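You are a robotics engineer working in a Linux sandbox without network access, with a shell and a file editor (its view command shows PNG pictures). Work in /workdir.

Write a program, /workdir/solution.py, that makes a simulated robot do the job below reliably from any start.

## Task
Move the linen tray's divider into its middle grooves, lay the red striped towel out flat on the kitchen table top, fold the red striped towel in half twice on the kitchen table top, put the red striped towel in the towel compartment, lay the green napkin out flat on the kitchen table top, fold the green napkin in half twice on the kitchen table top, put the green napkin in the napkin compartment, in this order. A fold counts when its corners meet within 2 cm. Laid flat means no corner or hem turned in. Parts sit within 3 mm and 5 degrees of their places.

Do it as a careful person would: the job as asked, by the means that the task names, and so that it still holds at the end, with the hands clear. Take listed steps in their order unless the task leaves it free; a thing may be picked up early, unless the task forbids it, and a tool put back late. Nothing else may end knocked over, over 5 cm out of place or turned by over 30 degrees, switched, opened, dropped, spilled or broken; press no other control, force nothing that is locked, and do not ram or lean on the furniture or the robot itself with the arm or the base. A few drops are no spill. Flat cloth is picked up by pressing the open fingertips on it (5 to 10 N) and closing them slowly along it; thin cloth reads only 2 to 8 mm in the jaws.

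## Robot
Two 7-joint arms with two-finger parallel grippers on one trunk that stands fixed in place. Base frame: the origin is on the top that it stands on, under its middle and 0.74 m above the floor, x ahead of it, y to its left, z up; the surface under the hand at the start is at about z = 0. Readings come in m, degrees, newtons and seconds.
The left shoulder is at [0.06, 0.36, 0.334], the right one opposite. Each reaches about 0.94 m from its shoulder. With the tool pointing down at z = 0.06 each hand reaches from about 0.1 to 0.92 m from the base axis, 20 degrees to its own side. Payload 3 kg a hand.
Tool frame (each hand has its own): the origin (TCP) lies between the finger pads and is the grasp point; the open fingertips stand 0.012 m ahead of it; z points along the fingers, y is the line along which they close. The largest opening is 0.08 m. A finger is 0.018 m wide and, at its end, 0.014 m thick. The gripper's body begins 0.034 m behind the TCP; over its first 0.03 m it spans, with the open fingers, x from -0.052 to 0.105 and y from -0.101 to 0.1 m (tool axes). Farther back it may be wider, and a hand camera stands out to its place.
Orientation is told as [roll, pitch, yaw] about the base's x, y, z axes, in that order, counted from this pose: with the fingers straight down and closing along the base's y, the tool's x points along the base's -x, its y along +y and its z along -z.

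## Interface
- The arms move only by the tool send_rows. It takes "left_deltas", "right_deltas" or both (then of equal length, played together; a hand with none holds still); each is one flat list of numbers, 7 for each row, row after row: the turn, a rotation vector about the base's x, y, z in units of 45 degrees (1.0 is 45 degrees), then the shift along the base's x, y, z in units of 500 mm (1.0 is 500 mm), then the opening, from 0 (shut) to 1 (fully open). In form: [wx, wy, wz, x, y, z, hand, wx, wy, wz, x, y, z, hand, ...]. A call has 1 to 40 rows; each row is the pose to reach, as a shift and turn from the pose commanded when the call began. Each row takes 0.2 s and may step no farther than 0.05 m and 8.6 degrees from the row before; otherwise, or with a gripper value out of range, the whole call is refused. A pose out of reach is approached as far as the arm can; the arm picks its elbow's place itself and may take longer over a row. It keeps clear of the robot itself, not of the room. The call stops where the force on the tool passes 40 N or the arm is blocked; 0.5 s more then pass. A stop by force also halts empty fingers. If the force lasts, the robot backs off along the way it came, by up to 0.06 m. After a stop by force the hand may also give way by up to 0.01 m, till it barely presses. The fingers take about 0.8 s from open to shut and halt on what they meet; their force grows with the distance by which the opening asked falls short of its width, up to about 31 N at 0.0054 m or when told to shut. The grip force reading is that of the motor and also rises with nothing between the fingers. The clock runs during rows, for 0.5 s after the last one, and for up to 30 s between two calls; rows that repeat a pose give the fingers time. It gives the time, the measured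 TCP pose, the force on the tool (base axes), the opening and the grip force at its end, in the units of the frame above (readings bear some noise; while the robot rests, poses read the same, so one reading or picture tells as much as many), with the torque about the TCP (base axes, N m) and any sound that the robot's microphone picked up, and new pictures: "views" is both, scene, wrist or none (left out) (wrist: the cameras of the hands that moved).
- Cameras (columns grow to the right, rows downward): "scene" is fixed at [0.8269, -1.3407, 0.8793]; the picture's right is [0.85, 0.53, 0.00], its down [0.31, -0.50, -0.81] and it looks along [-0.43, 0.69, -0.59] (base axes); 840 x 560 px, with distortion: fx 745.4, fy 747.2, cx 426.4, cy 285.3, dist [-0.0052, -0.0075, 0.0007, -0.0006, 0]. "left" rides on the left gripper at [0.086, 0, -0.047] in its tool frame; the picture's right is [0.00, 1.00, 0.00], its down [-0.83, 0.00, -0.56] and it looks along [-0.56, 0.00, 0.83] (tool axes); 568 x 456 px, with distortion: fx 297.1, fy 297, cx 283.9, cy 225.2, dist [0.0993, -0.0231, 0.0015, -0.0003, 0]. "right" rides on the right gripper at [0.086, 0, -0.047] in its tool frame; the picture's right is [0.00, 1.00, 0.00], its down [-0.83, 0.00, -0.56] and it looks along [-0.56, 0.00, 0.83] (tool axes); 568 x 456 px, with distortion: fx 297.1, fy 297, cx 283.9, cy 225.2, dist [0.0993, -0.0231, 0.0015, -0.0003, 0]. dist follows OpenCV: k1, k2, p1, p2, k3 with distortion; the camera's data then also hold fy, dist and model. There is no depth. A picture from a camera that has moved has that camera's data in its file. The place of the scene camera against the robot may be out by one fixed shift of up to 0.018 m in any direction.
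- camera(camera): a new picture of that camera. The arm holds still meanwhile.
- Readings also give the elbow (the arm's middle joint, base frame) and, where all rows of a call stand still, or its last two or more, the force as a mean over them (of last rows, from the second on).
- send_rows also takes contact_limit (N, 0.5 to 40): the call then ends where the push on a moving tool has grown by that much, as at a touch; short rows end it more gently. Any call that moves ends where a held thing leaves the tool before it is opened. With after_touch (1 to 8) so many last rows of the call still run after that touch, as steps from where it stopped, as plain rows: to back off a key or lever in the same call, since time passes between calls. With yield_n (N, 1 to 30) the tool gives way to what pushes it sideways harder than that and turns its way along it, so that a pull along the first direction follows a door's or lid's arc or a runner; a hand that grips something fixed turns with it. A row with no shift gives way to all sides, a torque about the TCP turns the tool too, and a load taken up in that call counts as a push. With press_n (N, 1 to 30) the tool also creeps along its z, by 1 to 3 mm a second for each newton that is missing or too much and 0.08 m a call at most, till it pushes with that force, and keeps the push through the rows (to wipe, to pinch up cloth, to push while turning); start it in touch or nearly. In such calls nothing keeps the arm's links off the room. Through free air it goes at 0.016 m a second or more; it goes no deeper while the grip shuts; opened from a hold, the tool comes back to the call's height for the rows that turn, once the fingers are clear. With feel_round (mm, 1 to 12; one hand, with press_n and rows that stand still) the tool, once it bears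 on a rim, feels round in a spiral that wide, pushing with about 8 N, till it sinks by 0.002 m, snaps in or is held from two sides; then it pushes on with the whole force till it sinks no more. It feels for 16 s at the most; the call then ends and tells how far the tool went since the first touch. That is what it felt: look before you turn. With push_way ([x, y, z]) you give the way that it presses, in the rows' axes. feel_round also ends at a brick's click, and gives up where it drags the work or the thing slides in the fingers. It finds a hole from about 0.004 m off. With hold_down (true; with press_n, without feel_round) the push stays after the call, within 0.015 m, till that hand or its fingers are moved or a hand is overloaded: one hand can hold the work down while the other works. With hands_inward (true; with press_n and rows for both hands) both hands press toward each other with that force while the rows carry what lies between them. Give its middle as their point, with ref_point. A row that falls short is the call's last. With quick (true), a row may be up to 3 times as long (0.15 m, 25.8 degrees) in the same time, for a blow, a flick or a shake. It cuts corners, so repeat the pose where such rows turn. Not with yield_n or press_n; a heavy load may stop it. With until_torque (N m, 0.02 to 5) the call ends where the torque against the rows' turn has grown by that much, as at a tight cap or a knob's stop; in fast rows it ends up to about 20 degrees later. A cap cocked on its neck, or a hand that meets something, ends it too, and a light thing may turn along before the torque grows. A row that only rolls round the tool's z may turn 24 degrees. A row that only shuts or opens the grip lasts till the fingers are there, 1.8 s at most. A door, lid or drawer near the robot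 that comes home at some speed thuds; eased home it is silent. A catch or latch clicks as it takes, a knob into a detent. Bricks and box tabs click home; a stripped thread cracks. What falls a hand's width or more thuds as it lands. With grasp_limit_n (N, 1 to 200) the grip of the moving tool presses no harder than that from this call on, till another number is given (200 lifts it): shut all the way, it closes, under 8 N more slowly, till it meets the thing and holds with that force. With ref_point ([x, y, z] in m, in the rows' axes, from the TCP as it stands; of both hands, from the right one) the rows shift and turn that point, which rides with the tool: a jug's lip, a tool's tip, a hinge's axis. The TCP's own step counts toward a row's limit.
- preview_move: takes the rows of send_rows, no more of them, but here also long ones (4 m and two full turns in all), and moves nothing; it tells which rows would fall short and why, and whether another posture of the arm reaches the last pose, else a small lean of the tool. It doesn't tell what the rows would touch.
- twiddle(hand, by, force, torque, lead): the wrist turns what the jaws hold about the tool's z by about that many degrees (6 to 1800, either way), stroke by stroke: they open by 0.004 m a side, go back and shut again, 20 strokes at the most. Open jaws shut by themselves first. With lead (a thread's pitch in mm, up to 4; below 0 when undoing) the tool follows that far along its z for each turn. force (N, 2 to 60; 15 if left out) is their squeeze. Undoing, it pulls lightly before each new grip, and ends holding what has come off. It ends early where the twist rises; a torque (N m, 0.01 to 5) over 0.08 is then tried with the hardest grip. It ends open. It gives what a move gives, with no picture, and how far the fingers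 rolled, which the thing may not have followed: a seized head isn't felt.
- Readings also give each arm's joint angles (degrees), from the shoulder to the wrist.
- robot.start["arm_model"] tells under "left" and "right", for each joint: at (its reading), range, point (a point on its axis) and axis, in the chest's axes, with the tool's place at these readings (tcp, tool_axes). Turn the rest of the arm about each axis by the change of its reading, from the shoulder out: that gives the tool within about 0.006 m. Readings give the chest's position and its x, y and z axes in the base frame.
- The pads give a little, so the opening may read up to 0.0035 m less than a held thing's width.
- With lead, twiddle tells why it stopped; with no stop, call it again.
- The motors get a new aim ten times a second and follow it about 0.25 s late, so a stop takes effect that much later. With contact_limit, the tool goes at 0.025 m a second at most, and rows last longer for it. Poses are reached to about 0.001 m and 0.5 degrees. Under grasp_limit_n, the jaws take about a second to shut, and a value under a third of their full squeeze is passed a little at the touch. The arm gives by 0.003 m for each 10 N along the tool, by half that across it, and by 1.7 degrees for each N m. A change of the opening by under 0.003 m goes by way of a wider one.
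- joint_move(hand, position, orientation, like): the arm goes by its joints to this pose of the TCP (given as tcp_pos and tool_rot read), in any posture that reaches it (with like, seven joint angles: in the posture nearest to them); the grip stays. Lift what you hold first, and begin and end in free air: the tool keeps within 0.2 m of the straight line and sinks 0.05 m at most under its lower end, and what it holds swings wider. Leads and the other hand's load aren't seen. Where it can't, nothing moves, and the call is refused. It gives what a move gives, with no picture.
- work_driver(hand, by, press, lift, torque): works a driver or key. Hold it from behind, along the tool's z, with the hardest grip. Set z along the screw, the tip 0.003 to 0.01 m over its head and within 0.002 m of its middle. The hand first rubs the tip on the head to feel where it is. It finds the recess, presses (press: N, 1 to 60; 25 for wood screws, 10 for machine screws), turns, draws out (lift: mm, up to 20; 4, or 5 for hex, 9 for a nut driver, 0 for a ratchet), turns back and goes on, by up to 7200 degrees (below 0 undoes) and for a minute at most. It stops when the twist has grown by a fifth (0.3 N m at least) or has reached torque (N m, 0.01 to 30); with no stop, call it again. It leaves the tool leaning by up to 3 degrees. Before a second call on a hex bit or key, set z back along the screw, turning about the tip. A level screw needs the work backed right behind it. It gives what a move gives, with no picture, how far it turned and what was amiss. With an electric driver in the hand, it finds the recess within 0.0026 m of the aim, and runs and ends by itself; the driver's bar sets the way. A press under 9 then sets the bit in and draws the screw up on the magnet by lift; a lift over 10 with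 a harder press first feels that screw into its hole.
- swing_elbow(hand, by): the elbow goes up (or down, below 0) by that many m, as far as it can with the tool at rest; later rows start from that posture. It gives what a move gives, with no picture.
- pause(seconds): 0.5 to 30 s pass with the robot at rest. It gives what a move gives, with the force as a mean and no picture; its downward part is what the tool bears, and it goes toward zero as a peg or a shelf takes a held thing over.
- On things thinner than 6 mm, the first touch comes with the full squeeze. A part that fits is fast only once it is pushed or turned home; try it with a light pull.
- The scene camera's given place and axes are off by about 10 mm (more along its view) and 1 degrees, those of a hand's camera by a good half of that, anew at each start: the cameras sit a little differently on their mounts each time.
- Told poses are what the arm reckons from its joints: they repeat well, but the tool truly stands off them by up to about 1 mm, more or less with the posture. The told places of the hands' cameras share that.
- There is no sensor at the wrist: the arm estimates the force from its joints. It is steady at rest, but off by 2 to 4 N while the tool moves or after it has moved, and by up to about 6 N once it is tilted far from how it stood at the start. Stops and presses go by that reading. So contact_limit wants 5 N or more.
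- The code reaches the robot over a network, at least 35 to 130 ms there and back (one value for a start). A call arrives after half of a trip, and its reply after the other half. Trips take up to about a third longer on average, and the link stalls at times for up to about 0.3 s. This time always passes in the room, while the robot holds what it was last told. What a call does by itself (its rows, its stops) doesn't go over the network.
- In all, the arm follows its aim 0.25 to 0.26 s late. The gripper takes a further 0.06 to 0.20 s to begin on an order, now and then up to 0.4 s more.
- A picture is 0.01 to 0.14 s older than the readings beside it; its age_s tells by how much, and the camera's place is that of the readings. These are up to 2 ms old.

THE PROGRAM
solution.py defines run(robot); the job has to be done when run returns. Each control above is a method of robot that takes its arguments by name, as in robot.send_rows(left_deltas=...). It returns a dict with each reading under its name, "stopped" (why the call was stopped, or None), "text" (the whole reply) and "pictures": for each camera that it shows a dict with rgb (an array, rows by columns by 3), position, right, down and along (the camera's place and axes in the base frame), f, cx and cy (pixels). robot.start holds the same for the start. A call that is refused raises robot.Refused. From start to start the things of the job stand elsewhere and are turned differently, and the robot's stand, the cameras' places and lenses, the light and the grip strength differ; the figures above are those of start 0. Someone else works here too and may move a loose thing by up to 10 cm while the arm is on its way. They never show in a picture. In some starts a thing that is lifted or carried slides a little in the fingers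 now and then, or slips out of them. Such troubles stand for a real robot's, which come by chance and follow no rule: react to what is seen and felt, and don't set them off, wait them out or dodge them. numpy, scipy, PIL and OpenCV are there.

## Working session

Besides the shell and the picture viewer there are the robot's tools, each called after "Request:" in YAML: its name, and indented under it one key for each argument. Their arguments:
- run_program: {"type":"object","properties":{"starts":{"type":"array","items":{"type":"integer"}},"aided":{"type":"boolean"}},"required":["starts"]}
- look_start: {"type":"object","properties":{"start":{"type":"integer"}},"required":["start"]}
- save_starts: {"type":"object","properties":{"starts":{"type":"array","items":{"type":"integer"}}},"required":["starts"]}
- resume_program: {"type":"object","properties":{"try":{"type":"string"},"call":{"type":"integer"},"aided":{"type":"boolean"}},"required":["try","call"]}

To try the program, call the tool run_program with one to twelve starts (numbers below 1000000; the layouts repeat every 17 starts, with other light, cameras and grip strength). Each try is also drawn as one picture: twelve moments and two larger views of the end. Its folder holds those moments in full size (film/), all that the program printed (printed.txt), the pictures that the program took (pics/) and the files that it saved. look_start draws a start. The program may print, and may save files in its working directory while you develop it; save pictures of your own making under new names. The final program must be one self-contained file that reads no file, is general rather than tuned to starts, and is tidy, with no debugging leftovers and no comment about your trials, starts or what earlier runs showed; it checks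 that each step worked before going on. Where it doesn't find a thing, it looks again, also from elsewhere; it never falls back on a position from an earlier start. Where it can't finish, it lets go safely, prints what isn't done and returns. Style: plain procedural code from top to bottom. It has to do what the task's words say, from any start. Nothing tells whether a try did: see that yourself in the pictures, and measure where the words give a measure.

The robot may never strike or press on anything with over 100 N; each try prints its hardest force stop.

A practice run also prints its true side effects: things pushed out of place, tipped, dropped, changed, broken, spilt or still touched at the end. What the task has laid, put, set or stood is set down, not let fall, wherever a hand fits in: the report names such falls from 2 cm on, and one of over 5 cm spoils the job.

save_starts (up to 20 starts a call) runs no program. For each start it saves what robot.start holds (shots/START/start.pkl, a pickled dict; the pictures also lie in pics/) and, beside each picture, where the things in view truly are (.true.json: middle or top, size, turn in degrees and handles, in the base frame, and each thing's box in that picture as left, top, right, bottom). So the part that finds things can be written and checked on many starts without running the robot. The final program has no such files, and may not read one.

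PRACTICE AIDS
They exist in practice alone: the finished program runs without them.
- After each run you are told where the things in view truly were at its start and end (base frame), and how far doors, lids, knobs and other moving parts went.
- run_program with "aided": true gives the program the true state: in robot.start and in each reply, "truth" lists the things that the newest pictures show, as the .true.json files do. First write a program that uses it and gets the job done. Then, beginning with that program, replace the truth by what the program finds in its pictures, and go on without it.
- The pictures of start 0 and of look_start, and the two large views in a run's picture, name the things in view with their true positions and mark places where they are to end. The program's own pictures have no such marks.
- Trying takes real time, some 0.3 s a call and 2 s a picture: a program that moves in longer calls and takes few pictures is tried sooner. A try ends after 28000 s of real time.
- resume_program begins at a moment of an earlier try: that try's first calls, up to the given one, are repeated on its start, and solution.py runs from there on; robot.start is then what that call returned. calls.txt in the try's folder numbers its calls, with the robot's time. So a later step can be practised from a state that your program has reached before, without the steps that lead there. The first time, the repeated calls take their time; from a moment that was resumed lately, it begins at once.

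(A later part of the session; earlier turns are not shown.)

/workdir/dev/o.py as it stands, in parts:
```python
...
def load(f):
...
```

```bash
cd /workdir; ls runs; ls runs/006* | head -30; cat dev/l.py; cat dev/o.py; cat dev/dry.py; cat dev/kin.py; cat tmp/k.py
```

```text
002_start0
003_start0
003_start1
003_start2
003_start3
004_start0
004_start1
004_start10
004_start11
004_start12
004_start14
004_start15
004_start16
004_start3
004_start4
004_start7
004_start8
005_start0
005_start1
005_start10
005_start11
005_start2
005_start3
005_start4
005_start5
005_start6
005_start7
005_start8
005_start9
006_start0
006_start1
006_start10
006_start11
006_start2
006_start3
006_start4
006_start5
006_start6
006_start7
006_start8
006_start9
007_start1
008_start1
009_start1
runs/006_start0:
calls.txt
film
film.png
log.txt
pics
printed.txt
s001_left_cal.pkl
s002_right_cal.pkl
s003_left_cal.pkl
s004_right_cal.pkl
s005_left_cal.pkl
s006_right_cal.pkl
s007_right_edge.pkl
s008_left_tray.pkl
s009_left_div.pkl
solution.py

runs/006_start1:
calls.txt
film
film.png
log.txt
pics
printed.txt
s001_left_cal.pkl
s002_right_cal.pkl
s003_left_cal.pkl
s004_right_cal.pkl
s005_left_cal.pkl
import re,sys
# usage: l.py run starts(comma) include-regex [width]
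run=sys.argv[1]; inc=sys.argv[3]; W=int(sys.argv[4]) if len(sys.argv)>4 else 220
for k in sys.argv[2].split(','):
    t=open(f'/workdir/runs/{int(run):03d}_start{k}/log.txt').read()
    t=re.sub(r'\n(?!\[\d+s )',' ',t); t=re.sub(r'\s{2,}',' ',t); t=t.replace('np.float64','').replace('array','').replace(', ',',').replace(' ,',',').replace('0.','.')
    print('==',k)
    for l in t.split('\n'):
        if re.search(inc,l): print(re.sub(r'^\[\d+s ','[',l)[:W])
import kin, sys, pickle, glob, os, numpy as np, cv2
for _f in sorted(glob.glob('/workdir/src/[a-z]_*.py')): exec(compile(open(_f).read(), _f, 'exec'))
D['quiet'] = True
S.update(table=dict(front=0.608, left=0.536, right=-0.90), tray=dict(middle=np.array([0.353, -0.097]), along=np.array([1.0, 0]), length=0.424, width=0.276), wood={}, mount={})
def load(f):
    d = pickle.load(open(f, 'rb')); d['hand'] = h = f.split('/')[-1].split('_')[1]; s = f.split('/')[-2].split('start')[-1]
    d['pic']['rgb'] = np.ascontiguousarray(cv2.imdecode(d['png'], 1)[:, :, ::-1])
    if 'S' in d: S.update(d['S']); S['now'] = d['now']
    elif h != 'scene':
        raw = d['pic']; S['now'] = d['now'] = d['last']
        def conv(raw, L): return {'rgb': raw['rgb'], 'hand': h, 'opening': L[h + '_gripper_width'], 'tool': (np.array(L[h + '_tcp_pos']), kin.rot(*L[h + '_tool_rot'])), 'position': raw['position'], 'axes': np.array([raw['right'], raw['down'], raw['along']]), 'lens': np.array([[raw['f'], 0, raw['cx']], [0, raw['fy'], raw['cy']], [0, 0, 1]]), 'dist': raw['dist']}
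        d['pic'] = remount(conv(raw, d['now']), np.load(f'/workdir/tmp/fix_{s}_{h}.npy'))
        c = pickle.load(open(sorted(glob.glob(os.path.dirname(f) + f'/s*_{h}_cal.pkl'))[0], 'rb')); c['pic']['rgb'] = np.ascontiguousarray(cv2.imdecode(c['png'], 1)[:, :, ::-1])
        learn_wood(conv(c['pic'], c['last']), (0.25, 0.55, 0.1, 0.45) if h == 'left' else (0.3, 0.55, -0.55, -0.3))
    D['truth'] = d['truth']
    return d
def sheet(ims, cols, labels=None, W=None, out='/workdir/tmp/m.jpg'):
    ims = [np.ascontiguousarray(np.clip(i, 0, 255).astype(np.uint8)) for i in ims]
    if W: ims = [cv2.resize(i, (W, int(i.shape[0] * W / i.shape[1])), interpolation=cv2.INTER_AREA if W < i.shape[1] else cv2.INTER_CUBIC) for i in ims]
    for i, l in zip(ims, labels or []): cv2.putText(i, l, (4, 14), 0, 0.45, (0, 255, 255), 1)
    H = max(i.shape[0] for i in ims); Wd = max(i.shape[1] for i in ims)
    ims = [np.pad(i, ((0, H - i.shape[0] + 2), (0, Wd - i.shape[1] + 2), (0, 0))) for i in ims]
    while len(ims) % cols: ims.append(ims[0] * 0)
    cv2.imwrite(out, np.vstack([np.hstack(ims[r:r + cols]) for r in range(0, len(ims), cols)])[:, :, ::-1], [cv2.IMWRITE_JPEG_QUALITY, 90])
def lab(f): return f.split('/')[-2].split('start')[-1] + ' ' + f.split('/')[-1][1:-4]
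def px(p, box): return (int(round((p[1] - box[2]) / MM)), int(round((p[0] - box[0]) / MM)))
def drawn(d, box, seg=True):
    rgb = np.ascontiguousarray(redraw(d['pic'], grid(box, 0.002))[0].astype(np.uint8))
    for cloth in ('towel', 'napkin'):
        sh = see_cloth(d['pic'], cloth, box) if seg else None
        if sh:
            cv2.polylines(rgb, [np.array([px(p, box) for p in sh['outline']])], True, (0, 255, 255), 1)
            for c in sh['corners']:
                cv2.circle(rgb, px(c['at'], box), 7, (255, 255, 0), 1); cv2.putText(rgb, f"{c['flaw']:.1f}", tuple(np.add(px(c['at'], box), (7, -5)).tolist()), 0, 0.55, (255, 255, 0), 1)
        for p in truth(cloth)[0]: cv2.circle(rgb, px(p, box), 3, (0, 80, 255) if p[2] < 0.02 else (255, 0, 255), -1)
    return rgb
BOXES = {'B': (0.17, 0.65, 0.0, 0.6), 'A': (0.0, 0.65, -0.93, -0.4), 'T': (0.1, 0.6, -0.28, 0.1)}
if __name__ == '__main__':
    mode, cols, Wd = sys.argv[1], int(sys.argv[2]), int(sys.argv[3]); fs = sys.argv[4:]
    sheet([load(f)['pic']['rgb'] if mode == 'raw' else drawn(load(f), BOXES[mode.upper()], mode.isupper()) for f in fs], cols, [lab(f) for f in fs], Wd)
import sys; sys.path.insert(0,'/workdir/dev')
import kin, o, inspect
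from o import *
start = pickle.load(open('/workdir/shots/0/start.pkl','rb'))
def fastik(h,p,R,q):
    lo,hi=np.array(kin.M[h]['range']).T; q=np.array(q,float)
    for it in range(25):
        pp,RR,P,A=kin.fk(h,q)
        e=np.r_[p-pp, 0.3*Rotation.from_matrix(R@RR.T).as_rotvec()]
        if np.linalg.norm(e)<5e-4 and it>0: break
        J=np.r_[np.cross(A,pp-P).T,0.3*A.T]
        Ji=J.T@np.linalg.inv(J@J.T+1e-5*np.eye(6))
        z=np.zeros(7); z[2]=-np.radians(q[2])*(0.3 if it<2 else 0)
        dq=Ji@e+(np.eye(7)-Ji@J)@z
        q=np.clip(q+np.degrees(dq*min(1,0.3/np.abs(dq).max())),lo,hi)
    return q,np.linalg.norm(e)*1000
class Fake:
    class Refused(Exception): pass
    def __init__(s):
        s.start={k:v for k,v in start.items() if k!='pictures'}; s.r=dict(s.start); s.rows=0; s.q={h:s.r[h+'_joint angles'] for h in HANDS}
    def reply(s,stopped=None): return {**s.r,'stopped':stopped,'text':''}
    def send_rows(s,contact_limit=None,press_n=None,grasp_limit_n=None,**k):
        who=[f.function for f in inspect.stack()[3:9] if f.function not in('play','move','go','together','<module>','run','do_cloth')][:2]
        d={h:np.reshape(k[h+'_deltas'],(-1,7)) for h in HANDS if h+'_deltas' in k}
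        n=len(next(iter(d.values()))); assert n<=40 and all(len(v)==n for v in d.values())
        p0={h:tcp(h) for h in d}; R0={h:axes(h) for h in d}; err=0; g=(9,); bk=9; stopped=None; room=9
        for h,v in d.items():
            vv=np.r_[np.zeros((1,7)),v]
            assert np.linalg.norm(np.diff(vv[:,3:6],axis=0),axis=1).max()<=0.1,(who,'shift')
            rr=Rotation.from_rotvec(vv[:,:3]*45,degrees=True); assert np.degrees((rr[1:]*rr[:-1].inv()).magnitude()).max()<=8.6,(who,'turn')
        for i in range(n):
            for h,v in d.items():
                p=p0[h]+v[i,3:6]*0.5; R=Rotation.from_rotvec(v[i,:3]*45,degrees=True).as_matrix()@R0[h]
                if press_n: p[2]=0.014
                s.q[h],e=fastik(h,p,R,s.q[h]); err=max(err,e); bk=min(bk,kin.back(h,s.q[h]))
                s.r[h+'_tcp_pos']=p.tolist(); s.r[h+'_tool_rot']=Rotation.from_matrix(R@FINGERS_DOWN).as_euler('xyz',degrees=True).tolist()
                s.r[h+'_gripper_width']=max(v[i,6]*0.08,0.0057 if 'set_divider' in str(who) else 0.002); s.r[h+'_grasp_force']=31; s.r[h+'_joint angles']=s.q[h].tolist()
                body=p+BODY@R.T; al=body[:,0]-0.353; un=np.where(over_tray(body),np.where(abs(al)<0.03,0.084,0.055),0) if 'tray' in S else 0
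                room=min(room,np.min(body[:,2]-un))
            g=min(g,kin.gap(s.q['left'],s.q['right']))
            if contact_limit and 'pull_taut' in who and gap(s.r['left_tcp_pos'],s.r['right_tcp_pos'])>W['span']: stopped='force'; s.r['right_contact_force']=list(np.add(s.r['right_contact_force'],[0,5,0])); break
        s.rows+=n; s.r['clock']+=n*0.2+0.6
        flag=('  ERR %.0f'%err if err>3 else '')+('  GAP %s'%(g,) if g[0]<0.05 else '')+('  BACK %.2f'%bk if bk<-0.18 else '')+('  ROOM %.3f'%room if room<0.004 else '')
        if flag or '-v' in sys.argv: print(who,n,{h[0]:(np.round(s.r[h+'_tcp_pos'],2).tolist(),np.round(s.q[h]).astype(int).tolist()) for h in d},flag)
        return s.reply(stopped)
    def pause(s,seconds): s.r['clock']+=seconds; return s.reply()
    def swing_elbow(s,**k): return s.reply()
W={}
def rect(x0,x1,y0,y1): return np.array([(x0,y0),(x1,y0),(x1,y1),(x0,y1)])
def fake_picture(hand,tag=''):
    R=axes(hand); c,s_=np.cos(np.radians(34)),np.sin(np.radians(34))
    pic={'hand':hand,'opening':jaws(hand),'tool':(tcp(hand),R),'position':tcp(hand)+R@CAMERA_IN_TOOL,'axes':np.array([[0,1,0],[-c,0,-s_],[-s_,0,c]])@R.T,'lens':np.array([[297,0,284],[0,297,225],[0,0,1.]]),'dist':np.zeros(5),'tag':tag}
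    polys=W['script'](tag)
    u,v=np.meshgrid(np.arange(568),np.arange(456)); P=on_table(pic,np.c_[u.ravel(),v.ravel()]).reshape(456,568,2)
    rgb=np.zeros((456,568,3),np.uint8); rgb[:]=(150,100,45)
    for poly,ang in polys:
        m=np.ones((456,568),bool); sg=np.sign(across(poly[1]-poly[0])@(poly[2]-poly[1]))
        for a,b in zip(poly,np.roll(poly,-1,0)): m&=sg*((P-a)@across(b-a))>0
        rgb[m]=(150,45,40) if D['cloth']=='towel' else (60,110,50)
        if D['cloth']=='towel': rgb[m&((P@across(toward(ang)))%0.06<0.012)]=(170,160,140)
    pic['rgb']=rgb; return pic
def mirror(p,a,b): n=across(unit(b-a)); return p-2*((p-a)@n)*n
def script(tag):
    L,Dp=SIZE[D['cloth']]; yl=0.536-max(L/2+0.015,0.2)+L/2
    if tag=='laid': W['laid']=1
    if tag=='find' and 'laid' not in W: W['p']=[(rect(0.2,0.35,-0.75,-0.62)+[0.25*(L<0.4),0],0)]; W['span']=0.48 if L>0.4 else 0.36
    elif tag=='find': W['p']=[(rect(0.585-Dp,0.585,yl-L,yl),90)]
    elif tag=='trail': W['p']=[(np.array([(0.44,0.22),(0.52,0.32),(0.44,0.5),(0.36,0.32)]),90)]
    elif tag=='diag':
        A=tcp('left')[:2]; u=toward(S['aim']['left'][0]); A=A-0.018*u; h=heading(u)
        if L>0.4:
            C=A+0.516*u; B=A+0.42*toward(h+35.5); Dd=A+0.3*toward(h+54.5); W['p']=[(np.array([A,Dd,C]),h-35.5),(np.array([A,B,C]),h+35.5)][::1 if 'case1' in sys.argv else -1]; W['span']=0.385
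        else: W['p']=[(np.array([A,A+0.31*toward(h+53),A+0.31*toward(h+53)+0.31*toward(h-37),A+0.39*u]),0)]; W['span']=0.275
    elif tag=='fold_once': W['p']=[(rect(0.585-Dp,0.585-Dp/2,yl-L,yl),90)]
    elif tag=='fold_again': W['p']=[(rect(0.585-Dp,0.585-Dp/2,0.17,0.17+L/2),90)]
    return W.get('p',[])
W['script']=script
T={'middle':np.array([0.353,-0.097]),'along':np.array([1.,0])}
divs=[-0.11,0.0]
def tips(pic,cloth,top):
    t=top+[0.03,0.02,-(0.3 if 'short' in sys.argv else 0.5 if cloth=='towel' else 0.38)]; return [(t,t+[0,0,0.02])]
o.picture=fake_picture; o.mount_error=lambda *a:np.zeros(6); o.table_edge=lambda pic,box,axis:[0.608,0.536 if box[2]>0 else -0.9][axis]
o.see_tray=lambda p:T; o.see_grooves=lambda p,t:T; o.see_divider=lambda p,t:divs.pop(0); o.see_divider_edge=lambda p,t,r:r; o.read_labels=lambda p,t:{'towel':1,'napkin':-1}; o.hanging_tips=tips
def lg(*a):
    if a[0] in ('hems','RECT','TROUBLE','shift','still there','edge spot') or 'Traceback' in str(a[0]): print('   LOG',S['now']['clock'],*[np.round(x,3).tolist() if isinstance(x,(np.ndarray,float)) else x for x in a if not isinstance(x,tuple)][:7])
o.log=lg
o.dev_start=lambda r: D.update(cloth=sys.argv[1],wipe=True,carry=-1 if 'free' in sys.argv else 1)
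f=Fake(); o.run(f); print('rows',f.rows,'clock',f.r['clock'],'calls',D['calls'])
import numpy as np, pickle
from scipy.spatial.transform import Rotation as Rot
from scipy.optimize import least_squares
M = pickle.load(open('/workdir/shots/0/start.pkl','rb'))['arm_model']
R0 = np.diag([-1.0, 1.0, -1.0])
def rot(roll=0, pitch=0, yaw=0): return Rot.from_euler('xyz', [roll, pitch, yaw], degrees=True).as_matrix() @ R0
def lean(R, d, a):
    ax = np.array([np.sin(np.radians(d)), -np.cos(np.radians(d)), 0])
    return Rot.from_rotvec(ax * np.radians(a)).as_matrix() @ R
def rodr(a, t):
    K = np.array([[0,-a[2],a[1]],[a[2],0,-a[0]],[-a[1],a[0],0]])
    return np.eye(3)+np.sin(t)*K+(1-np.cos(t))*K@K
def fk(h, q):
    m = M[h]; R = np.eye(3); t = np.array([0,0,0.334]); P=[]; A=[]
    for i in range(7):
        a = np.array(m['axis'][i]); a=a/np.linalg.norm(a); p = np.array(m['point'][i])
        P.append(R@p+t); A.append(R@a)
        Ri = rodr(a, np.radians(q[i]-m['at'][i]))
        t = t + R@(p - Ri@p); R = R@Ri
    return R@np.array(m['tcp'])+t, R@np.array(m['tool_axes']).T, np.array(P), np.array(A)
def ik(h, p, R, q0=None, w3=0.02):
    lo, hi = np.array(M[h]['range']).T
    if q0 is None:
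        az = np.degrees(np.arctan2(p[1]-(0.36 if h=='left' else -0.36), p[0]-0.06)); s = -1 if h=='left' else 1
        yaw = Rot.from_matrix(R@R0).as_euler('xyz',degrees=True)[2]
        q7 = (s*(az-yaw)+225)%360-225
        q0 = np.array([s*az, 10, 0, 120, 0, 50, q7])
    q0 = np.clip(q0, lo+1, hi-1)
    def f(q):
        pp, RR, _, _ = fk(h, q)
        return np.r_[(pp-p)*1000, np.degrees(Rot.from_matrix(RR@R.T).as_rotvec())*3, w3*(q-q0)]
    r = least_squares(f, q0, bounds=(lo, hi))
    return r.x, np.linalg.norm(r.fun[:6])
def caps(h, q):
    p, R, P, A = fk(h, q); x,y,z = R.T
    sh, j3, el, wr = P[0], P[2], P[3], P[4]
    f = A[4]*np.sign(A[4]@(wr-el)); back = wr - f*0.384
    return [('base', sh-[0,0,0.33], sh, 0.07), ('sh', sh-A[1]*0.06, sh+A[1]*0.06, 0.065), ('upper', sh, j3, 0.06), ('el', el-A[3]*0.06, el+A[3]*0.06, 0.06),
            ('fore', back+f*0.04, wr, 0.058), ('wr', wr-A[5]*0.05, wr+A[5]*0.05, 0.052), ('l7', p-z*0.265, p-z*0.11, 0.046),
            ('hand', p-z*0.065-y*0.072, p-z*0.065+y*0.072, 0.033), ('cam', p-z*0.06-x*0.035, p-z*0.055+x*0.09, 0.02), ('fing', p, p-z*0.04, 0.015)]
def segd(a,b,c,d):
    s = np.linspace(0,1,15)[:,None]
    return np.linalg.norm((a+s*(b-a))[:,None]-(c+s*(d-c))[None],axis=2).min()
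def gap(ql, qr):
    return min((round(segd(a[1],a[2],b[1],b[2])-a[3]-b[3],3), a[0], b[0]) for a in caps('left',ql) for b in caps('right',qr))
def back(h,q): return min(min(c[1][0],c[2][0])-c[3] for c in caps(h,q))
def test(L, Rr):
    out=''
    if L: ql,el = ik('left', np.array(L[0]), L[1]); out+=f'L err {el:.0f} q {np.round(ql)} back {back("left",ql):.2f} '
    if Rr: qr,er = ik('right', np.array(Rr[0]), Rr[1]); out+=f'R err {er:.0f} q {np.round(qr)} back {back("right",qr):.2f} '
    if L and Rr: out+=str(gap(ql,qr))
    print(out)
if __name__=='__main__':
    print(back('right',[-41.1, -51.0, -21.3, 168.1, -21.0, 55.4, 31.4]), back('right',[-40.7, -54.5, -18.9, 170.0, -19.9, 57.5, 33.2]), back('right',M['right']['at']))
    print(gap([94.2, -84.8, -58.2, 135.6, -64.4, 121.6, 22.1],[10.2, 16.1, 54.1, 98.3, -40.4, 14.4, 30.0]))
    print(fk('right',[10.2, 16.1, 54.1, 98.3, -40.4, 14.4, 30.0])[0])
    for r in [0.24,0.26,0.28,0.3,0.34,0.38]:
        for z in [0.014,0.1,0.2,0.3,0.4,0.55]:
            print(r,z,end=' '); test(([0.06+r*0.9,0.36+r*0.436,z],rot(0,0,-90)),None)
import sys; sys.path.insert(0,'dev')
import kin, o
from o import *
def W(h,w):
    p,yaw,lean,_=w
    p=np.array(p,float)
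    return p, tool_axes(yaw, least_lean(h,p,yaw) if lean is None else lean)
def T(name,l,r):
    print(name,end=': '); kin.test(W('left',l) if l else None, W('right',r) if r else None)
ax=np.array([0.46,0.22])
if __name__=='__main__':
  for z in (0.64,0.8):
    R=way(at(ax,z),60)
    T('rough',viewpoint(at(ax-0.42*toward(-80),0.45),-80,62),R)
    for d in (-65,-130): T(f'view{d}',viewpoint(at(ax-0.27*toward(d),0.36),d,66),R)
  for off in [(0,0),(0.07,0),(-0.07,0),(0,0.07),(0,-0.07)]:
    for d in (-60,-80):
        T(f'grasp {off} {d}', way(at(ax+off,0.27),d,None,leaning(d,85)), way(at(ax,0.7),60))
        T(f'  pre', way(at(ax+off-0.1*toward(d),0.22),d,None,leaning(d,85)), None)
  T('tray',viewpoint((0.353,-0.05,0.40),-90,5),viewpoint((0.3,-0.62,0.38),-45,0))
  T('div',way((0.243,-0.097,0.135),-90,None,(0,0)),viewpoint((0.3,-0.62,0.38),-45,0))
  T('diaglook',way((0.424,0.48,0.05),-118,None,leaning(-118,25)),viewpoint((0.30,0.17,0.42),0,25))
  T('diaglook',way((0.41,0.62,0.05),-109,None,leaning(-109,25)),viewpoint((0.30,0.17,0.42),0,25))
```

```bash
cd /workdir; python3 dev/l.py 006 0,1,2,3,4,5,6,7,8,9,10,11 'lane|PINCH|AIR|SPAN|HANG|TROUBLE|edge spot|RECT' 62 | cut -c1-80 | head -230
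```

```text
== 0
[.0 c0] lane {'lane': 0,'cloth': 'towel','opening': .036,'wipe
== 1
[.0 c0] lane {'lane': 1,'cloth': 'napkin','opening': .036,'wip
[4.5 c26] RECT [[.4117,-.8428],[.4836,-.8881],[.5028,-.6318],[
[4.5 c26] edge spot .941 [.4917,-.6771,.014] -56.6301 [[.429,-
[49.0 c32] PINCH ok R [.493,-.677,.016] [0,0,-56] F[0,0,5] w.0
[61.4 c37] HANG .359 R [.476,.22,.558] [-2,-20,60] F[0,-1,2] w
[82.2 c51] AIR ok L [.472,.223,.254] [1,-84,-86] F[0,0,-3] w.0
[82.2 c51] SPAN .3555 .8108
[114.2 c67] PINCH MISS R [.473,.229,.013] [0,0,102] F[0,-1,7] 
[137.1 c77] PINCH ok R [.486,.232,.013] [0,0,105] F[0,0,7] w.0
[163.1 c92] RECT [[.3045,.1687],[.5914,.2167],[.5111,.5294],[.
[176.0 c99] PINCH ok R [.568,.237,.016] [0,-11,104] F[-1,0,6] 
[18.8 c102] PINCH ok L [.5,.509,.014] [0,0,-75] F[-1,0,9] w.00
[205.7 c117] RECT [[.2624,.1727],[.5835,.1718],[.5838,.4907],[
[219.1 c124] PINCH ok R [.57,.193,.013] [0,0,89] F[-1,0,8] w.0
[225.0 c127] PINCH ok L [.571,.472,.014] [0,0,-90] F[0,-1,8] w
[24.2 c139] RECT [[.2721,.1755],[.4245,.1701],[.4415,.4936],[.
[249.1 c145] PINCH ok L [.362,.48,.014] [0,0,-2] F[0,0,0] w.00
[267.3 c158] RECT [[.2694,.1791],[.4247,.1757],[.4182,.3269],[
[293.4 c167] PINCH ok L [.341,.35,.015] [0,-3,-177] F[0,0,0] w
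== 2
[.0 c0] lane {'lane': 2,'cloth': 'towel','opening': .028,'wipe
[36.2 c26] RECT [[.1095,-.8339],[.3364,-.801],[.2368,-.6105],[
[36.2 c26] edge spot .7086 [.2545,-.6175,.014] -55.9828 [[.272
[43.5 c32] PINCH MISS R [.255,-.619,.015] [0,0,-56] F[-1,-1,1]
[46.0 c34] TROUBLE the towel could not be pinched up L [.459,.
[49.7 c38] RECT [[.0952,-.8302],[.3507,-.7985],[.2562,-.6032],
[49.7 c38] edge spot .8201 [.3198,-.8024,.014] 35.4447 [[.272,
[59.5 c44] PINCH MISS R [.319,-.802,.018] [0,0,35] F[-1,1,8] w
[63.1 c46] TROUBLE the towel could not be pinched up L [.459,.
[68.3 c50] RECT [[.0726,-.817],[.335,-.8336],[.3112,-.6107],[.
[68.3 c50] edge spot .9877 [.2841,-.8309,.014] -24.2592 [[.281
[76.4 c56] PINCH ok R [.284,-.832,.018] [0,0,-24] F[0,0,7] w.0
[89.2 c61] HANG .531 R [.478,.222,.636] [-3,-33,60] F[0,0,0] w
[101.1 c70] AIR MISS L [.506,.221,.261] [2,-84,-87] F[1,2,0] w
[121.9 c85] AIR MISS L [.513,.189,.266] [0,-85,-84] F[1,2,0] w
[123.0 c86] TROUBLE the hanging tip of the towel could not be 
== 3
[.0 c0] lane {'lane': 3,'cloth': 'napkin','opening': .028,'wip
[39.0 c26] RECT [[.4649,-.8599],[.5385,-.9014],[.564,-.6491],[
[39.0 c26] edge spot 1.1281 [.5402,-.6633,.014] -49.5649 [[.48
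[47.0 c32] PINCH ok R [.541,-.663,.016] [0,0,-49] F[-2,1,9] w.
[59.1 c37] HANG .398 R [.478,.219,.559] [-2,-19,60] F[0,0,2] w
[72.0 c46] AIR ok L [.526,.257,.3] [0,-85,-85] F[1,-1,0] w.001
[72.0 c46] SPAN .353 .8052
[111.2 c66] PINCH ok R [.255,.177,.014] [0,0,27] F[-1,0,8] w.0
[116.0 c69] PINCH ok L [.46,.28,.014] [0,0,-152] F[0,0,3] w.00
[143.0 c84] RECT [[.2822,.1811],[.5308,.1462],[.5789,.4617],[.
[153.2 c91] PINCH MISS R [.518,.164,.014] [0,0,81] F[-1,0,8] w
[158.5 c94] PINCH MISS L [.559,.442,.014] [0,0,-98] F[0,-1,7] 
[158.5 c94] TROUBLE a pinch missed L [.559,.442,.014] [0,0,-98
[167.9 c100] RECT [[.2759,.1839],[.5394,.1429],[.5865,.4606],[
[179.5 c107] PINCH MISS R [.528,.166,.014] [0,0,82] F[0,0,8] w
[188.9 c110] PINCH MISS L [.567,.442,.014] [0,0,-97] F[-1,-1,8
[188.9 c110] TROUBLE a pinch missed L [.567,.442,.014] [0,0,-9
== 4
[.0 c0] lane {'lane': 4,'cloth': 'towel','opening': .036,'wipe
[48.1 c32] RECT [[.0056,-.6874],[.203,-.8095],[.3269,-.6344],[
[48.1 c32] edge spot .5368 [.2103,-.5572,.014] -62.6416 [[.186
[57.3 c38] PINCH MISS R [.21,-.556,.016] [0,11,-63] F[2,0,1] w
[6.8 c40] TROUBLE the towel could not be pinched up L [.46,.64
[64.7 c44] RECT [[.0059,-.6871],[.2045,-.808],[.3267,-.6254],[
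[64.7 c44] edge spot .6329 [.0195,-.6566,.014] -102.7176 [[.18
[73.0 c51] PINCH ok R [.02,-.656,.014] [0,0,-102] F[1,0,-1] w.
[87.7 c57] HANG .571 R [.476,.22,.636] [-3,-31,60] F[1,1,0] w.
[10.6 c66] AIR MISS L [.499,.247,.325] [-1,-84,-83] F[2,2,1] w
[116.4 c77] TROUBLE the hanging tip of the towel could not be 
[132.0 c84] RECT [[.35,.2265],[.5409,.1751],[.6014,.4533],[.44
[136.9 c86] edge spot .309 [.3871,.2215,.014] 119.6774 [[.478,
[146.9 c92] PINCH ok R [.388,.223,.014] [0,0,119] F[1,0,10] w.
[158.1 c97] HANG .553 R [.477,.221,.636] [-3,-32,60] F[0,2,0] 
[171.1 c106] AIR MISS L [.484,.249,.327] [0,-85,-84] F[3,0,-1]
[193.0 c121] AIR MISS L [.448,.125,.301] [2,-85,-87] F[0,0,0] 
[194.2 c122] TROUBLE the hanging tip of the towel could not be
== 5
[.0 c0] lane {'lane': 5,'cloth': 'napkin','opening': .036,'wip
== 6
[.0 c0] lane {'lane': 6,'cloth': 'towel','opening': .028,'wipe
[41.7 c28] RECT [[.038,-.7543],[.3128,-.8316],[.377,-.6812],[.
[41.7 c28] edge spot .9837 [.0605,-.7236,.014] -81.2595 [[.248
[51.2 c34] PINCH ok R [.061,-.724,.013] [0,0,-81] F[1,1,8] w.0
[64.4 c39] HANG .542 R [.478,.221,.636] [-4,-31,61] F[1,0,-2] 
[76.8 c48] AIR MISS L [.496,.233,.315] [1,-85,-87] F[2,0,0] w.
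[99.5 c63] AIR MISS L [.491,.288,.301] [-2,-85,-82] F[3,0,0] w
[101.4 c64] TROUBLE the hanging tip of the towel could not be 
[12.2 c72] RECT [[.3412,.2698],[.4568,.1596],[.6292,.4041],[.4
[125.1 c74] edge spot 1.3666 [.3773,.3293,.014] 77.6144 [[.459
[134.4 c80] PINCH MISS R [.379,.331,.014] [0,0,77] F[0,0,8] w.
[137.5 c82] TROUBLE the towel could not be pinched up L [.46,.
[144.6 c86] RECT [[.3395,.266],[.4585,.158],[.6267,.4067],[.48
[149.7 c88] edge spot 1.2401 [.4178,.1824,.014] 158.412 [[.451
[164.9 c94] PINCH MISS R [.419,.184,.014] [0,0,158] F[0,0,8] w
[167.5 c96] TROUBLE the towel could not be pinched up L [.462,
== 7
[.0 c0] lane {'lane': 7,'cloth': 'napkin','opening': .028,'wip
[49.1 c35] RECT [[.4876,-.8218],[.5648,-.7791],[.4861,-.6092],
[49.1 c35] edge spot 2.0405 [.4399,-.6137,.014] 16.5161 [[.439
[62.8 c41] PINCH ok R [.441,-.615,.014] [0,0,16] F[0,0,8] w.00
[74.6 c46] HANG .422 R [.476,.219,.558] [-2,-20,60] F[-2,0,1] 
[87.9 c55] AIR ok L [.538,.266,.276] [2,-85,-87] F[2,2,0] w.00
[87.9 c55] SPAN .4029 .9189
[119.2 c71] PINCH MISS R [.465,.283,.014] [0,0,92] F[0,0,8] w.
[136.3 c81] PINCH MISS R [.471,.285,.014] [0,0,93] F[0,1,6] w.
[154.4 c91] PINCH MISS R [.474,.285,.014] [0,-2,94] F[0,0,7] w
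[172.5 c101] PINCH MISS R [.478,.284,.014] [0,-2,95] F[-1,0,8]
[175.8 c103] TROUBLE no hem of the napkin could be taken L [.4
[193.1 c112] RECT [[.3782,.1305],[.5289,.2294],[.472,.3436],[.
[197.0 c114] edge spot 1.5086 [.4908,.2967,.014] 119.5071 [[.4
[208.4 c120] PINCH MISS R [.491,.3,.017] [0,-18,119] F[0,0,7] 
[211.0 c122] TROUBLE the napkin could not be pinched up L [.46
[219.6 c127] RECT [[.2939,.2494],[.4043,.1456],[.5463,.2615],[
[224.7 c129] edge spot 1.9669 [.508,.268,.014] 111.2894 [[.487
[233.8 c135] PINCH ok R [.508,.27,.016] [0,-5,111] F[-1,0,7] w
[243.4 c140] HANG .366 R [.476,.219,.558] [-2,-20,60] F[0,0,1]
[257.7 c149] AIR ok L [.476,.199,.241] [-2,-84,-82] F[1,2,0] w
[257.7 c149] SPAN .3753 .8561
[291.1 c165] PINCH ok R [.412,.234,.014] [0,0,89] F[-2,0,8] w.
== 8
[.0 c0] lane {'lane': 8,'cloth': 'towel','opening': .036,'wipe
[47.9 c33] RECT [[-.0096,-.7203],[.3061,-.7742],[.2593,-.5613]
[47.9 c33] edge spot .4268 [.2906,-.7418,.014] 61.9716 [[.197,
[6.2 c39] PINCH ok R [.29,-.742,.018] [0,0,62] F[-1,0,5] w.001
[73.1 c44] HANG .409 R [.478,.219,.636] [-3,-31,60] F[0,0,2] w
[9.0 c56] AIR ok L [.505,.172,.247] [0,-84,-86] F[1,-1,0] w.00
[9.0 c56] SPAN .4155 .805
[106.1 c63] edge spot 1.4767 [.3769,.2931,.014] 129.083 [[.406
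[116.0 c69] PINCH ok R [.378,.294,.016] [0,0,129] F[0,-3,9] w.
[143.5 c81] TROUBLE no hem of the towel could be taken L [.408
[153.4 c87] RECT [[.232,.1333],[.4572,.1563],[.5424,.5317],[.3
[158.8 c90] edge spot 2.2253 [.2318,.1371,.014] 13.4233 [[.225
[169.7 c96] PINCH MISS R [.234,.137,.017] [0,15,130] F[0,-1,10
[172.5 c98] TROUBLE the towel could not be pinched up L [.46,.
[18.5 c103] RECT [[.2235,.1228],[.4675,.1972],[.5207,.5111],[.
[185.9 c106] edge spot 4.8623 [.251,.1801,.014] 77.7725 [[.221
[195.8 c112] PINCH ok R [.251,.18,.014] [0,0,77] F[0,-1,7] w.0
[205.9 c117] HANG .431 R [.478,.219,.636] [-3,-31,61] F[-1,-1,
[218.2 c126] AIR MISS L [.513,.222,.284] [0,-85,-84] F[1,-1,0]
[24.0 c141] AIR ok L [.444,.216,.272] [-2,-85,-82] F[2,-2,1] w
[24.0 c141] SPAN .4101 .7945
[257.6 c148] edge spot 3.9224 [.4448,.211,.014] 16.6205 [[.442
[276.7 c157] PINCH ok R [.445,.212,.014] [0,0,16] F[0,0,7] w.0
[304.2 c169] TROUBLE no hem of the towel could be taken L [.42
== 9
[.0 c0] lane {'lane': 9,'cloth': 'napkin','opening': .036,'wip
[4.2 c26] RECT [[.4536,-.8176],[.5257,-.9013],[.5201,-.6178],[
[4.2 c26] edge spot 1.5724 [.51,-.6651,.014] -5.1239 [[.449,-.
[57.5 c35] PINCH ok R [.51,-.666,.016] [0,0,-50] F[-1,1,6] w.0
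[7.4 c40] HANG .394 R [.476,.22,.558] [-1,-20,60] F[-1,1,0] w.
[83.5 c49] AIR ok L [.513,.237,.3] [2,-84,-87] F[1,-1,-2] w.00
[83.5 c49] SPAN .3459 .7889
[115.5 c65] PINCH ok R [.47,.257,.013] [0,0,100] F[-1,2,6] w.0
[138.6 c79] RECT [[.2979,.1744],[.5917,.2199],[.5157,.5316],[.
[15.8 c86] PINCH ok R [.567,.242,.014] [0,-11,103] F[-3,1,9] w
[164.7 c92] PINCH ok L [.504,.513,.014] [0,0,-77] F[0,0,9] w.0
[186.9 c106] RECT [[.2773,.1738],[.5534,.1499],[.5854,.4694],[
[198.8 c113] PINCH ok R [.543,.173,.013] [0,0,84] F[-2,1,8] w.
[204.7 c116] PINCH ok L [.569,.453,.014] [0,0,-95] F[0,0,7] w.
== 10
[.0 c0] lane {'lane': 10,'cloth': 'towel','opening': .028,'wip
[43.4 c32] RECT [[.0182,-.6873],[.3103,-.7344],[.3009,-.5587],
[43.4 c32] edge spot .5913 [.0361,-.6766,.014] -59.7714 [[.23,
[51.4 c38] PINCH MISS R [.036,-.678,.014] [0,0,-59] F[0,0,2] w
[53.5 c40] TROUBLE the towel could not be pinched up L [.459,.
[57.2 c44] RECT [[.0164,-.6946],[.3126,-.7323],[.2979,-.5537],
[57.2 c44] edge spot 1.4044 [.2318,-.7216,.014] -57.4079 [[.23
[65.2 c50] PINCH ok R [.232,-.723,.018] [0,0,-57] F[1,1,9] w.0
[77.6 c55] HANG .536 R [.477,.22,.636] [-3,-31,60] F[0,-2,0] w
[89.4 c64] AIR MISS L [.458,.198,.268] [-1,-84,-83] F[2,0,0] w
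[103.4 c74] AIR ok L [.484,.202,.275] [2,-85,-88] F[1,1,0] w.0
[103.4 c74] SPAN .5113 .9906
[135.1 c90] PINCH MISS R [.499,.284,.015] [0,-5,101] F[-1,-1,7
[152.1 c100] PINCH MISS R [.503,.288,.015] [0,-8,102] F[0,0,8]
[169.1 c110] PINCH MISS R [.51,.292,.016] [0,-15,103] F[-1,-1,
[185.4 c120] PINCH MISS R [.509,.296,.016] [0,-14,103] F[-2,-1
[188.1 c122] TROUBLE no hem of the towel could be taken L [.42
[199.1 c129] RECT [[.2545,.1727],[.535,.2752],[.4328,.5911],[.
[204.7 c132] edge spot .262 [.527,.2813,.014] 66.8226 [[.263,.
[214.6 c138] PINCH ok R [.528,.285,.015] [0,-11,66] F[0,1,7] w
[223.8 c143] HANG .523 R [.477,.22,.637] [-3,-31,61] F[1,-1,0]
[235.9 c152] AIR MISS L [.419,.145,.29] [1,-85,-86] F[1,1,0] w
[258.0 c168] AIR ok L [.456,.206,.289] [0,-85,-85] F[1,0,0] w.
[258.0 c168] SPAN .4844 .9385
[289.0 c184] PINCH MISS R [.487,.316,.016] [0,-15,101] F[0,0,8
[306.6 c194] PINCH MISS R [.491,.318,.016] [0,-18,102] F[-1,-1
[322.8 c204] PINCH MISS R [.498,.32,.016] [0,-21,103] F[0,0,0]
[328.6 c208] TROUBLE no hem of the towel could be taken L [.42
== 11
[.0 c0] lane {'lane': 11,'cloth': 'napkin','opening': .028,'wi
```

```bash
cd /workdir; python3 dev/l.py 006 0,5,11 'tray|groove|divider|div|seat|!!|Trace' 200 | cut -c1-200 | head -70; cat runs/006_start5/printed.txt | head; python3 - <<'E'
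import json,glob
f=sorted(glob.glob('/workdir/shots/0/*.true.json')+glob.glob('/workdir/shots/0/pics/*.true.json'))
print(f)
print(json.dumps(json.load(open([x for x in f if 'scene' in x][0])))[:3000])
E
```

```text
== 0
[16.0 c12] tray .7278 .0 [.3541,-.0957]
[16.0 c12] groove -.0003 .7092
[16.0 c12] groove -.0009 .2576
[16.0 c12] divider [-.112,-.092] 1.9326
[18.8 c14] divider edge -.1104 8.1745
[21.5 c16] div grip L [.244,-.097,.068] [0,0,-90] F[-1,-3,3] w.0058 g31 q[51,21,14,138,-13,21,-12]
[26.1 c19] !! stopped in row 1 (left hand): the force on the tool changed by as much as was asked; the commanded pose now li [] L [.353,-.096,.111] [0,0,-89] F[0,-2,1] w.0058 g31 q[44,20,12,128,-8,31,
[26.1 c19] seat 0 0 L [.353,-.096,.111] [0,0,-89] F[0,-2,1] w.0058 g31 q[44,20,12,128,-8,31,-26]
[29.5 c21] !! stopped in row 2 (left hand): the force on the tool changed by as much as was asked; the commanded pose now li [] L [.353,-.096,.092] [0,0,-89] F[0,-3,0] w.0058 g31 q[44,22,12,128,-9,29,
[29.5 c21] seat 1 0 L [.353,-.096,.092] [0,0,-89] F[0,-3,0] w.0058 g31 q[44,22,12,128,-9,29,-25]
[3.6 c22] !! stopped in row 1 (left hand): the force on the tool changed by as much as was asked; the commanded pose now li [] L [.353,-.096,.091] [0,0,-89] F[0,-3,0] w.0058 g32 q[44,23,12,128,-9,29,-
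[3.6 c22] seat 1 0 L [.353,-.096,.091] [0,0,-89] F[0,-3,0] w.0058 g32 q[44,23,12,128,-9,29,-25]
[31.6 c23] !! stopped in row 1 (left hand): the force on the tool changed by as much as was asked; the commanded pose now li [] L [.353,-.096,.091] [0,0,-89] F[0,-3,0] w.0058 g31 q[44,23,12,128,-9,29,
[31.6 c23] seat 1 0 L [.353,-.096,.091] [0,0,-89] F[0,-3,0] w.0058 g31 q[44,23,12,128,-9,29,-25]
[35.3 c25] !! stopped in row 2 (left hand): the force on the tool changed by as much as was asked; the commanded pose now li [] L [.351,-.096,.091] [0,0,-89] F[0,-3,0] w.0058 g30 q[43,22,12,129,-10,28
[35.3 c25] seat -1 0 L [.351,-.096,.091] [0,0,-89] F[0,-3,0] w.0058 g30 q[43,22,12,129,-10,28,-25]
[36.4 c26] !! stopped in row 1 (left hand): the force on the tool changed by as much as was asked; the commanded pose now li [] L [.351,-.096,.091] [0,0,-89] F[0,-2,0] w.0058 g31 q[43,22,13,129,-10,28
[36.4 c26] seat -1 0 L [.351,-.096,.091] [0,0,-89] F[0,-2,0] w.0058 g31 q[43,22,13,129,-10,28,-25]
[37.5 c27] !! stopped in row 1 (left hand): the force on the tool changed by as much as was asked; the commanded pose now li [] L [.351,-.096,.091] [0,0,-89] F[0,-2,0] w.0058 g31 q[43,22,13,129,-10,28
[37.5 c27] seat -1 0 L [.351,-.096,.091] [0,0,-89] F[0,-2,0] w.0058 g31 q[43,22,13,129,-10,28,-25]
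[41.1 c29] !! stopped in row 2 (left hand): the force on the tool changed by as much as was asked; the commanded pose now li [] L [.352,-.095,.091] [0,0,-89] F[1,-2,0] w.0058 g30 q[43,22,13,129,-11,28
[41.1 c29] seat 0 1 L [.352,-.095,.091] [0,0,-89] F[1,-2,0] w.0058 g30 q[43,22,13,129,-11,28,-24]
[42.2 c30] !! stopped in row 1 (left hand): the force on the tool changed by as much as was asked; the commanded pose now li [] L [.352,-.095,.091] [0,0,-89] F[1,-1,0] w.0058 g31 q[43,22,13,129,-11,29
[42.2 c30] seat 0 1 L [.352,-.095,.091] [0,0,-89] F[1,-1,0] w.0058 g31 q[43,22,13,129,-11,29,-24]
[43.2 c31] !! stopped in row 1 (left hand): the force on the tool changed by as much as was asked; the commanded pose now li [] L [.352,-.094,.091] [0,0,-89] F[0,-1,0] w.0058 g31 q[43,22,13,129,-11,29
[43.2 c31] seat 0 1 L [.352,-.094,.091] [0,0,-89] F[0,-1,0] w.0058 g31 q[43,22,13,129,-11,29,-24]
[46.8 c33] !! stopped in row 2 (left hand): the force on the tool changed by as much as was asked; the commanded pose now li [] L [.352,-.097,.091] [0,0,-89] F[0,-2,1] w.0058 g31 q[42,23,13,128,-10,29
[46.8 c33] seat 0 -1 L [.352,-.097,.091] [0,0,-89] F[0,-2,1] w.0058 g31 q[42,23,13,128,-10,29,-24]
[47.9 c34] !! stopped in row 1 (left hand): the force on the tool changed by as much as was asked; the commanded pose now li [] L [.353,-.097,.091] [0,0,-89] F[0,-2,0] w.0058 g31 q[42,23,13,128,-10,29
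[47.9 c34] seat 0 -1 L [.353,-.097,.091] [0,0,-89] F[0,-2,0] w.0058 g31 q[42,23,13,128,-10,29,-24]
[48.9 c35] !! stopped in row 1 (left hand): the force on the tool changed by as much as was asked; the commanded pose now li [] L [.353,-.097,.091] [0,0,-89] F[0,0,1] w.0058 g31 q[42,23,14,128,-10,29,
[48.9 c35] seat 0 -1 L [.353,-.097,.091] [0,0,-89] F[0,0,1] w.0058 g31 q[42,23,14,128,-10,29,-24]
[52.5 c37] !! stopped in row 2 (left hand): the force on the tool changed by as much as was asked; the commanded pose now li [] L [.353,-.095,.091] [0,0,-90] F[0,-4,0] w.0058 g31 q[42,23,14,128,-11,29
[52.5 c37] seat 1 1 L [.353,-.095,.091] [0,0,-90] F[0,-4,0] w.0058 g31 q[42,23,14,128,-11,29,-24]
[53.6 c38] !! stopped in row 1 (left hand): the force on the tool changed by as much as was asked; the commanded pose now li [] L [.353,-.095,.091] [0,0,-90] F[0,-4,1] w.0058 g31 q[42,23,14,128,-11,29
[53.6 c38] seat 1 1 L [.353,-.095,.091] [0,0,-90] F[0,-4,1] w.0058 g31 q[42,23,14,128,-11,29,-24]
[54.6 c39] !! stopped in row 1 (left hand): the force on the tool changed by as much as was asked; the commanded pose now li [] L [.353,-.095,.091] [0,0,-90] F[0,-3,2] w.0058 g31 q[42,23,14,128,-11,29
[54.6 c39] seat 1 1 L [.353,-.095,.091] [0,0,-90] F[0,-3,2] w.0058 g31 q[42,23,14,128,-11,29,-24]
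[58.1 c41] !! stopped in row 2 (left hand): the force on the tool changed by as much as was asked; the commanded pose now li [] L [.351,-.097,.091] [0,0,-90] F[1,-1,1] w.0058 g31 q[41,23,14,128,-11,29
[58.1 c41] seat -1 -1 L [.351,-.097,.091] [0,0,-90] F[1,-1,1] w.0058 g31 q[41,23,14,128,-11,29,-24]
[59.2 c42] !! stopped in row 1 (left hand): the force on the tool changed by as much as was asked; the commanded pose now li [] L [.352,-.097,.091] [0,0,-90] F[1,-1,1] w.0058 g31 q[41,23,14,128,-12,29
[59.2 c42] seat -1 -1 L [.352,-.097,.091] [0,0,-90] F[1,-1,1] w.0058 g31 q[41,23,14,128,-12,29,-24]
[6.3 c43] !! stopped in row 1 (left hand): the force on the tool changed by as much as was asked; the commanded pose now li [] L [.352,-.097,.091] [0,0,-90] F[0,-1,1] w.0058 g31 q[41,23,14,128,-12,29,
[6.3 c43] seat -1 -1 L [.352,-.097,.091] [0,0,-90] F[0,-1,1] w.0058 g31 q[41,23,14,128,-12,29,-24]
[63.8 c45] !! stopped in row 2 (left hand): the force on the tool changed by as much as was asked; the commanded pose now li [] L [.353,-.097,.091] [0,0,-90] F[0,-2,2] w.0058 g31 q[41,23,15,128,-11,29
[63.8 c45] seat 1 -1 L [.353,-.097,.091] [0,0,-90] F[0,-2,2] w.0058 g31 q[41,23,15,128,-11,29,-25]
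[64.9 c46] !! stopped in row 1 (left hand): the force on the tool changed by as much as was asked; the commanded pose now li [] L [.353,-.097,.091] [0,0,-90] F[0,-1,1] w.0058 g31 q[40,23,15,128,-11,29
[64.9 c46] seat 1 -1 L [.353,-.097,.091] [0,0,-90] F[0,-1,1] w.0058 g31 q[40,23,15,128,-11,29,-25]
[66.0 c47] !! stopped in row 1 (left hand): the force on the tool changed by as much as was asked; the commanded pose now li [] L [.353,-.097,.091] [0,0,-90] F[0,-1,3] w.0058 g31 q[40,23,15,128,-11,29
[66.0 c47] seat 1 -1 L [.353,-.097,.091] [0,0,-90] F[0,-1,3] w.0058 g31 q[40,23,15,128,-11,29,-25]
[69.6 c49] !! stopped in row 2 (left hand): the force on the tool changed by as much as was asked; the commanded pose now li [] L [.351,-.094,.091] [0,0,-90] F[0,-1,0] w.0058 g30 q[40,23,15,129,-12,29
[69.6 c49] seat -1 1 L [.351,-.094,.091] [0,0,-90] F[0,-1,0] w.0058 g30 q[40,23,15,129,-12,29,-24]
[7.7 c50] !! stopped in row 1 (left hand): the force on the tool changed by as much as was asked; the commanded pose now li [] L [.351,-.094,.091] [0,0,-90] F[0,0,1] w.0058 g31 q[40,23,15,128,-12,29,-
[7.7 c50] seat -1 1 L [.351,-.094,.091] [0,0,-90] F[0,0,1] w.0058 g31 q[40,23,15,128,-12,29,-24]
[71.7 c51] !! stopped in row 1 (left hand): the force on the tool changed by as much as was asked; the commanded pose now li [] L [.351,-.094,.091] [0,0,-90] F[0,0,1] w.0058 g31 q[40,23,15,129,-12,29,
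[71.7 c51] seat -1 1 L [.351,-.094,.091] [0,0,-90] F[0,0,1] w.0058 g31 q[40,23,15,129,-12,29,-24]
[75.3 c53] !! stopped in row 2 (left hand): the force on the tool changed by as much as was asked; the commanded pose now li [] L [.354,-.096,.091] [0,0,-90] F[1,-2,0] w.0058 g31 q[40,23,15,128,-12,29
[75.3 c53] seat 2 0 L [.354,-.096,.091] [0,0,-90] F[1,-2,0] w.0058 g31 q[40,23,15,128,-12,29,-24]
[76.3 c54] !! stopped in row 1 (left hand): the force on the tool changed by as much as was asked; the commanded pose now li [] L [.354,-.096,.091] [0,0,-90] F[1,-3,0] w.0058 g31 q[40,23,16,128,-12,29
[76.3 c54] seat 2 0 L [.354,-.096,.091] [0,0,-90] F[1,-3,0] w.0058 g31 q[40,23,16,128,-12,29,-24]
[77.4 c55] !! stopped in row 1 (left hand): the force on the tool changed by as much as was asked; the commanded pose now li [] L [.354,-.095,.091] [0,0,-90] F[1,-3,0] w.0058 g31 q[40,23,16,128,-12,29
[77.4 c55] seat 2 0 L [.354,-.095,.091] [0,0,-90] F[1,-3,0] w.0058 g31 q[40,23,16,128,-12,29,-24]
[81.0 c57] !! stopped in row 2 (left hand): the force on the tool changed by as much as was asked; the commanded pose now li [] L [.349,-.097,.091] [0,0,-90] F[0,-2,2] w.0058 g31 q[40,23,16,129,-13,29
[81.0 c57] seat -2 0 L [.349,-.097,.091] [0,0,-90] F[0,-2,2] w.0058 g31 q[40,23,16,129,-13,29,-23]
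[82.1 c58] !! stopped in row 1 (left hand): the force on the tool changed by as much as was asked; the commanded pose now li [] L [.349,-.097,.091] [0,0,-90] F[0,-3,2] w.0058 g31 q[40,23,16,129,-13,29
[82.1 c58] seat -2 0 L [.349,-.097,.091] [0,0,-90] F[0,-3,2] w.0058 g31 q[40,23,16,129,-13,29,-23]
[83.2 c59] !! stopped in row 1 (left hand): the force on the tool changed by as much as was asked; the commanded pose now li [] L [.349,-.096,.091] [0,0,-90] F[0,-3,0] w.0058 g32 q[40,23,16,128,-13,29
[83.2 c59] seat -2 0 L [.349,-.096,.091] [0,0,-90] F[0,-3,0] w.0058 g32 q[40,23,16,128,-13,29,-23]
[86.7 c61] !! stopped in row 2 (left hand): the force on the tool changed by as much as was asked; the commanded pose now li [] L [.352,-.094,.091] [0,0,-90] F[0,-3,1] w.0058 g32 q[39,23,16,128,-13,29
['/workdir/shots/0/pics/000_left.true.json', '/workdir/shots/0/pics/000_right.true.json', '/workdir/shots/0/pics/000_scene.true.json']
{"time_s": 0.0, "things": [{"name": "tray divider", "centre": [0.243, -0.097, 0.045], "size": [0.264, 0.006, 0.078], "yaw": 90.0, "tilt": 0, "foot_top_z": [0.006, 0.084], "box": [475, 181, 534, 251]}, {"name": "red striped towel", "centre": [0.242, -0.696, 0.016], "corners": [[0.217, -0.559, 0.005], [0.106, -0.653, 0.002], [0.153, -0.764, 0.001], [0.337, -0.789, 0.005]], "top_z": 0.055, "own_corners": [[0.243, -0.768, 0.003], [0.321, -0.677, 0.001], [0.282, -0.594, 0.01], [0.106, -0.653, 0.002]], "lies_open": 0.27, "box": [263, 344, 391, 472]}, {"name": "towel compartment", "top": [0.457, -0.097, 0.006], "size": [0.254, 0.196], "yaw": 90.0}, {"name": "green napkin", "centre": [0.517, -0.743, 0.021], "corners": [[0.532, -0.615, 0.001], [0.476, -0.867, 0.014], [0.542, -0.896, 0.018], [0.542, -0.628, 0.001]], "top_z": 0.06, "own_corners": [[0.494, -0.744,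 0.001], [0.532, -0.615, 0.001], [0.465, -0.693, 0.001], [0.52, -0.891, 0.002]], "lies_open": 0.24, "box": [399, 440, 529, 574]}, {"name": "napkin compartment", "top": [0.249, -0.097, 0.006], "size": [0.254, 0.196], "yaw": 90.0}, {"name": "linen tray", "centre": [0.353, -0.097, 0.028], "size": [0.276, 0.424, 0.055], "yaw": 90.0, "tilt": 0, "foot_top_z": [0.0, 0.055], "box": [431, 180, 676, 321]}]}
```

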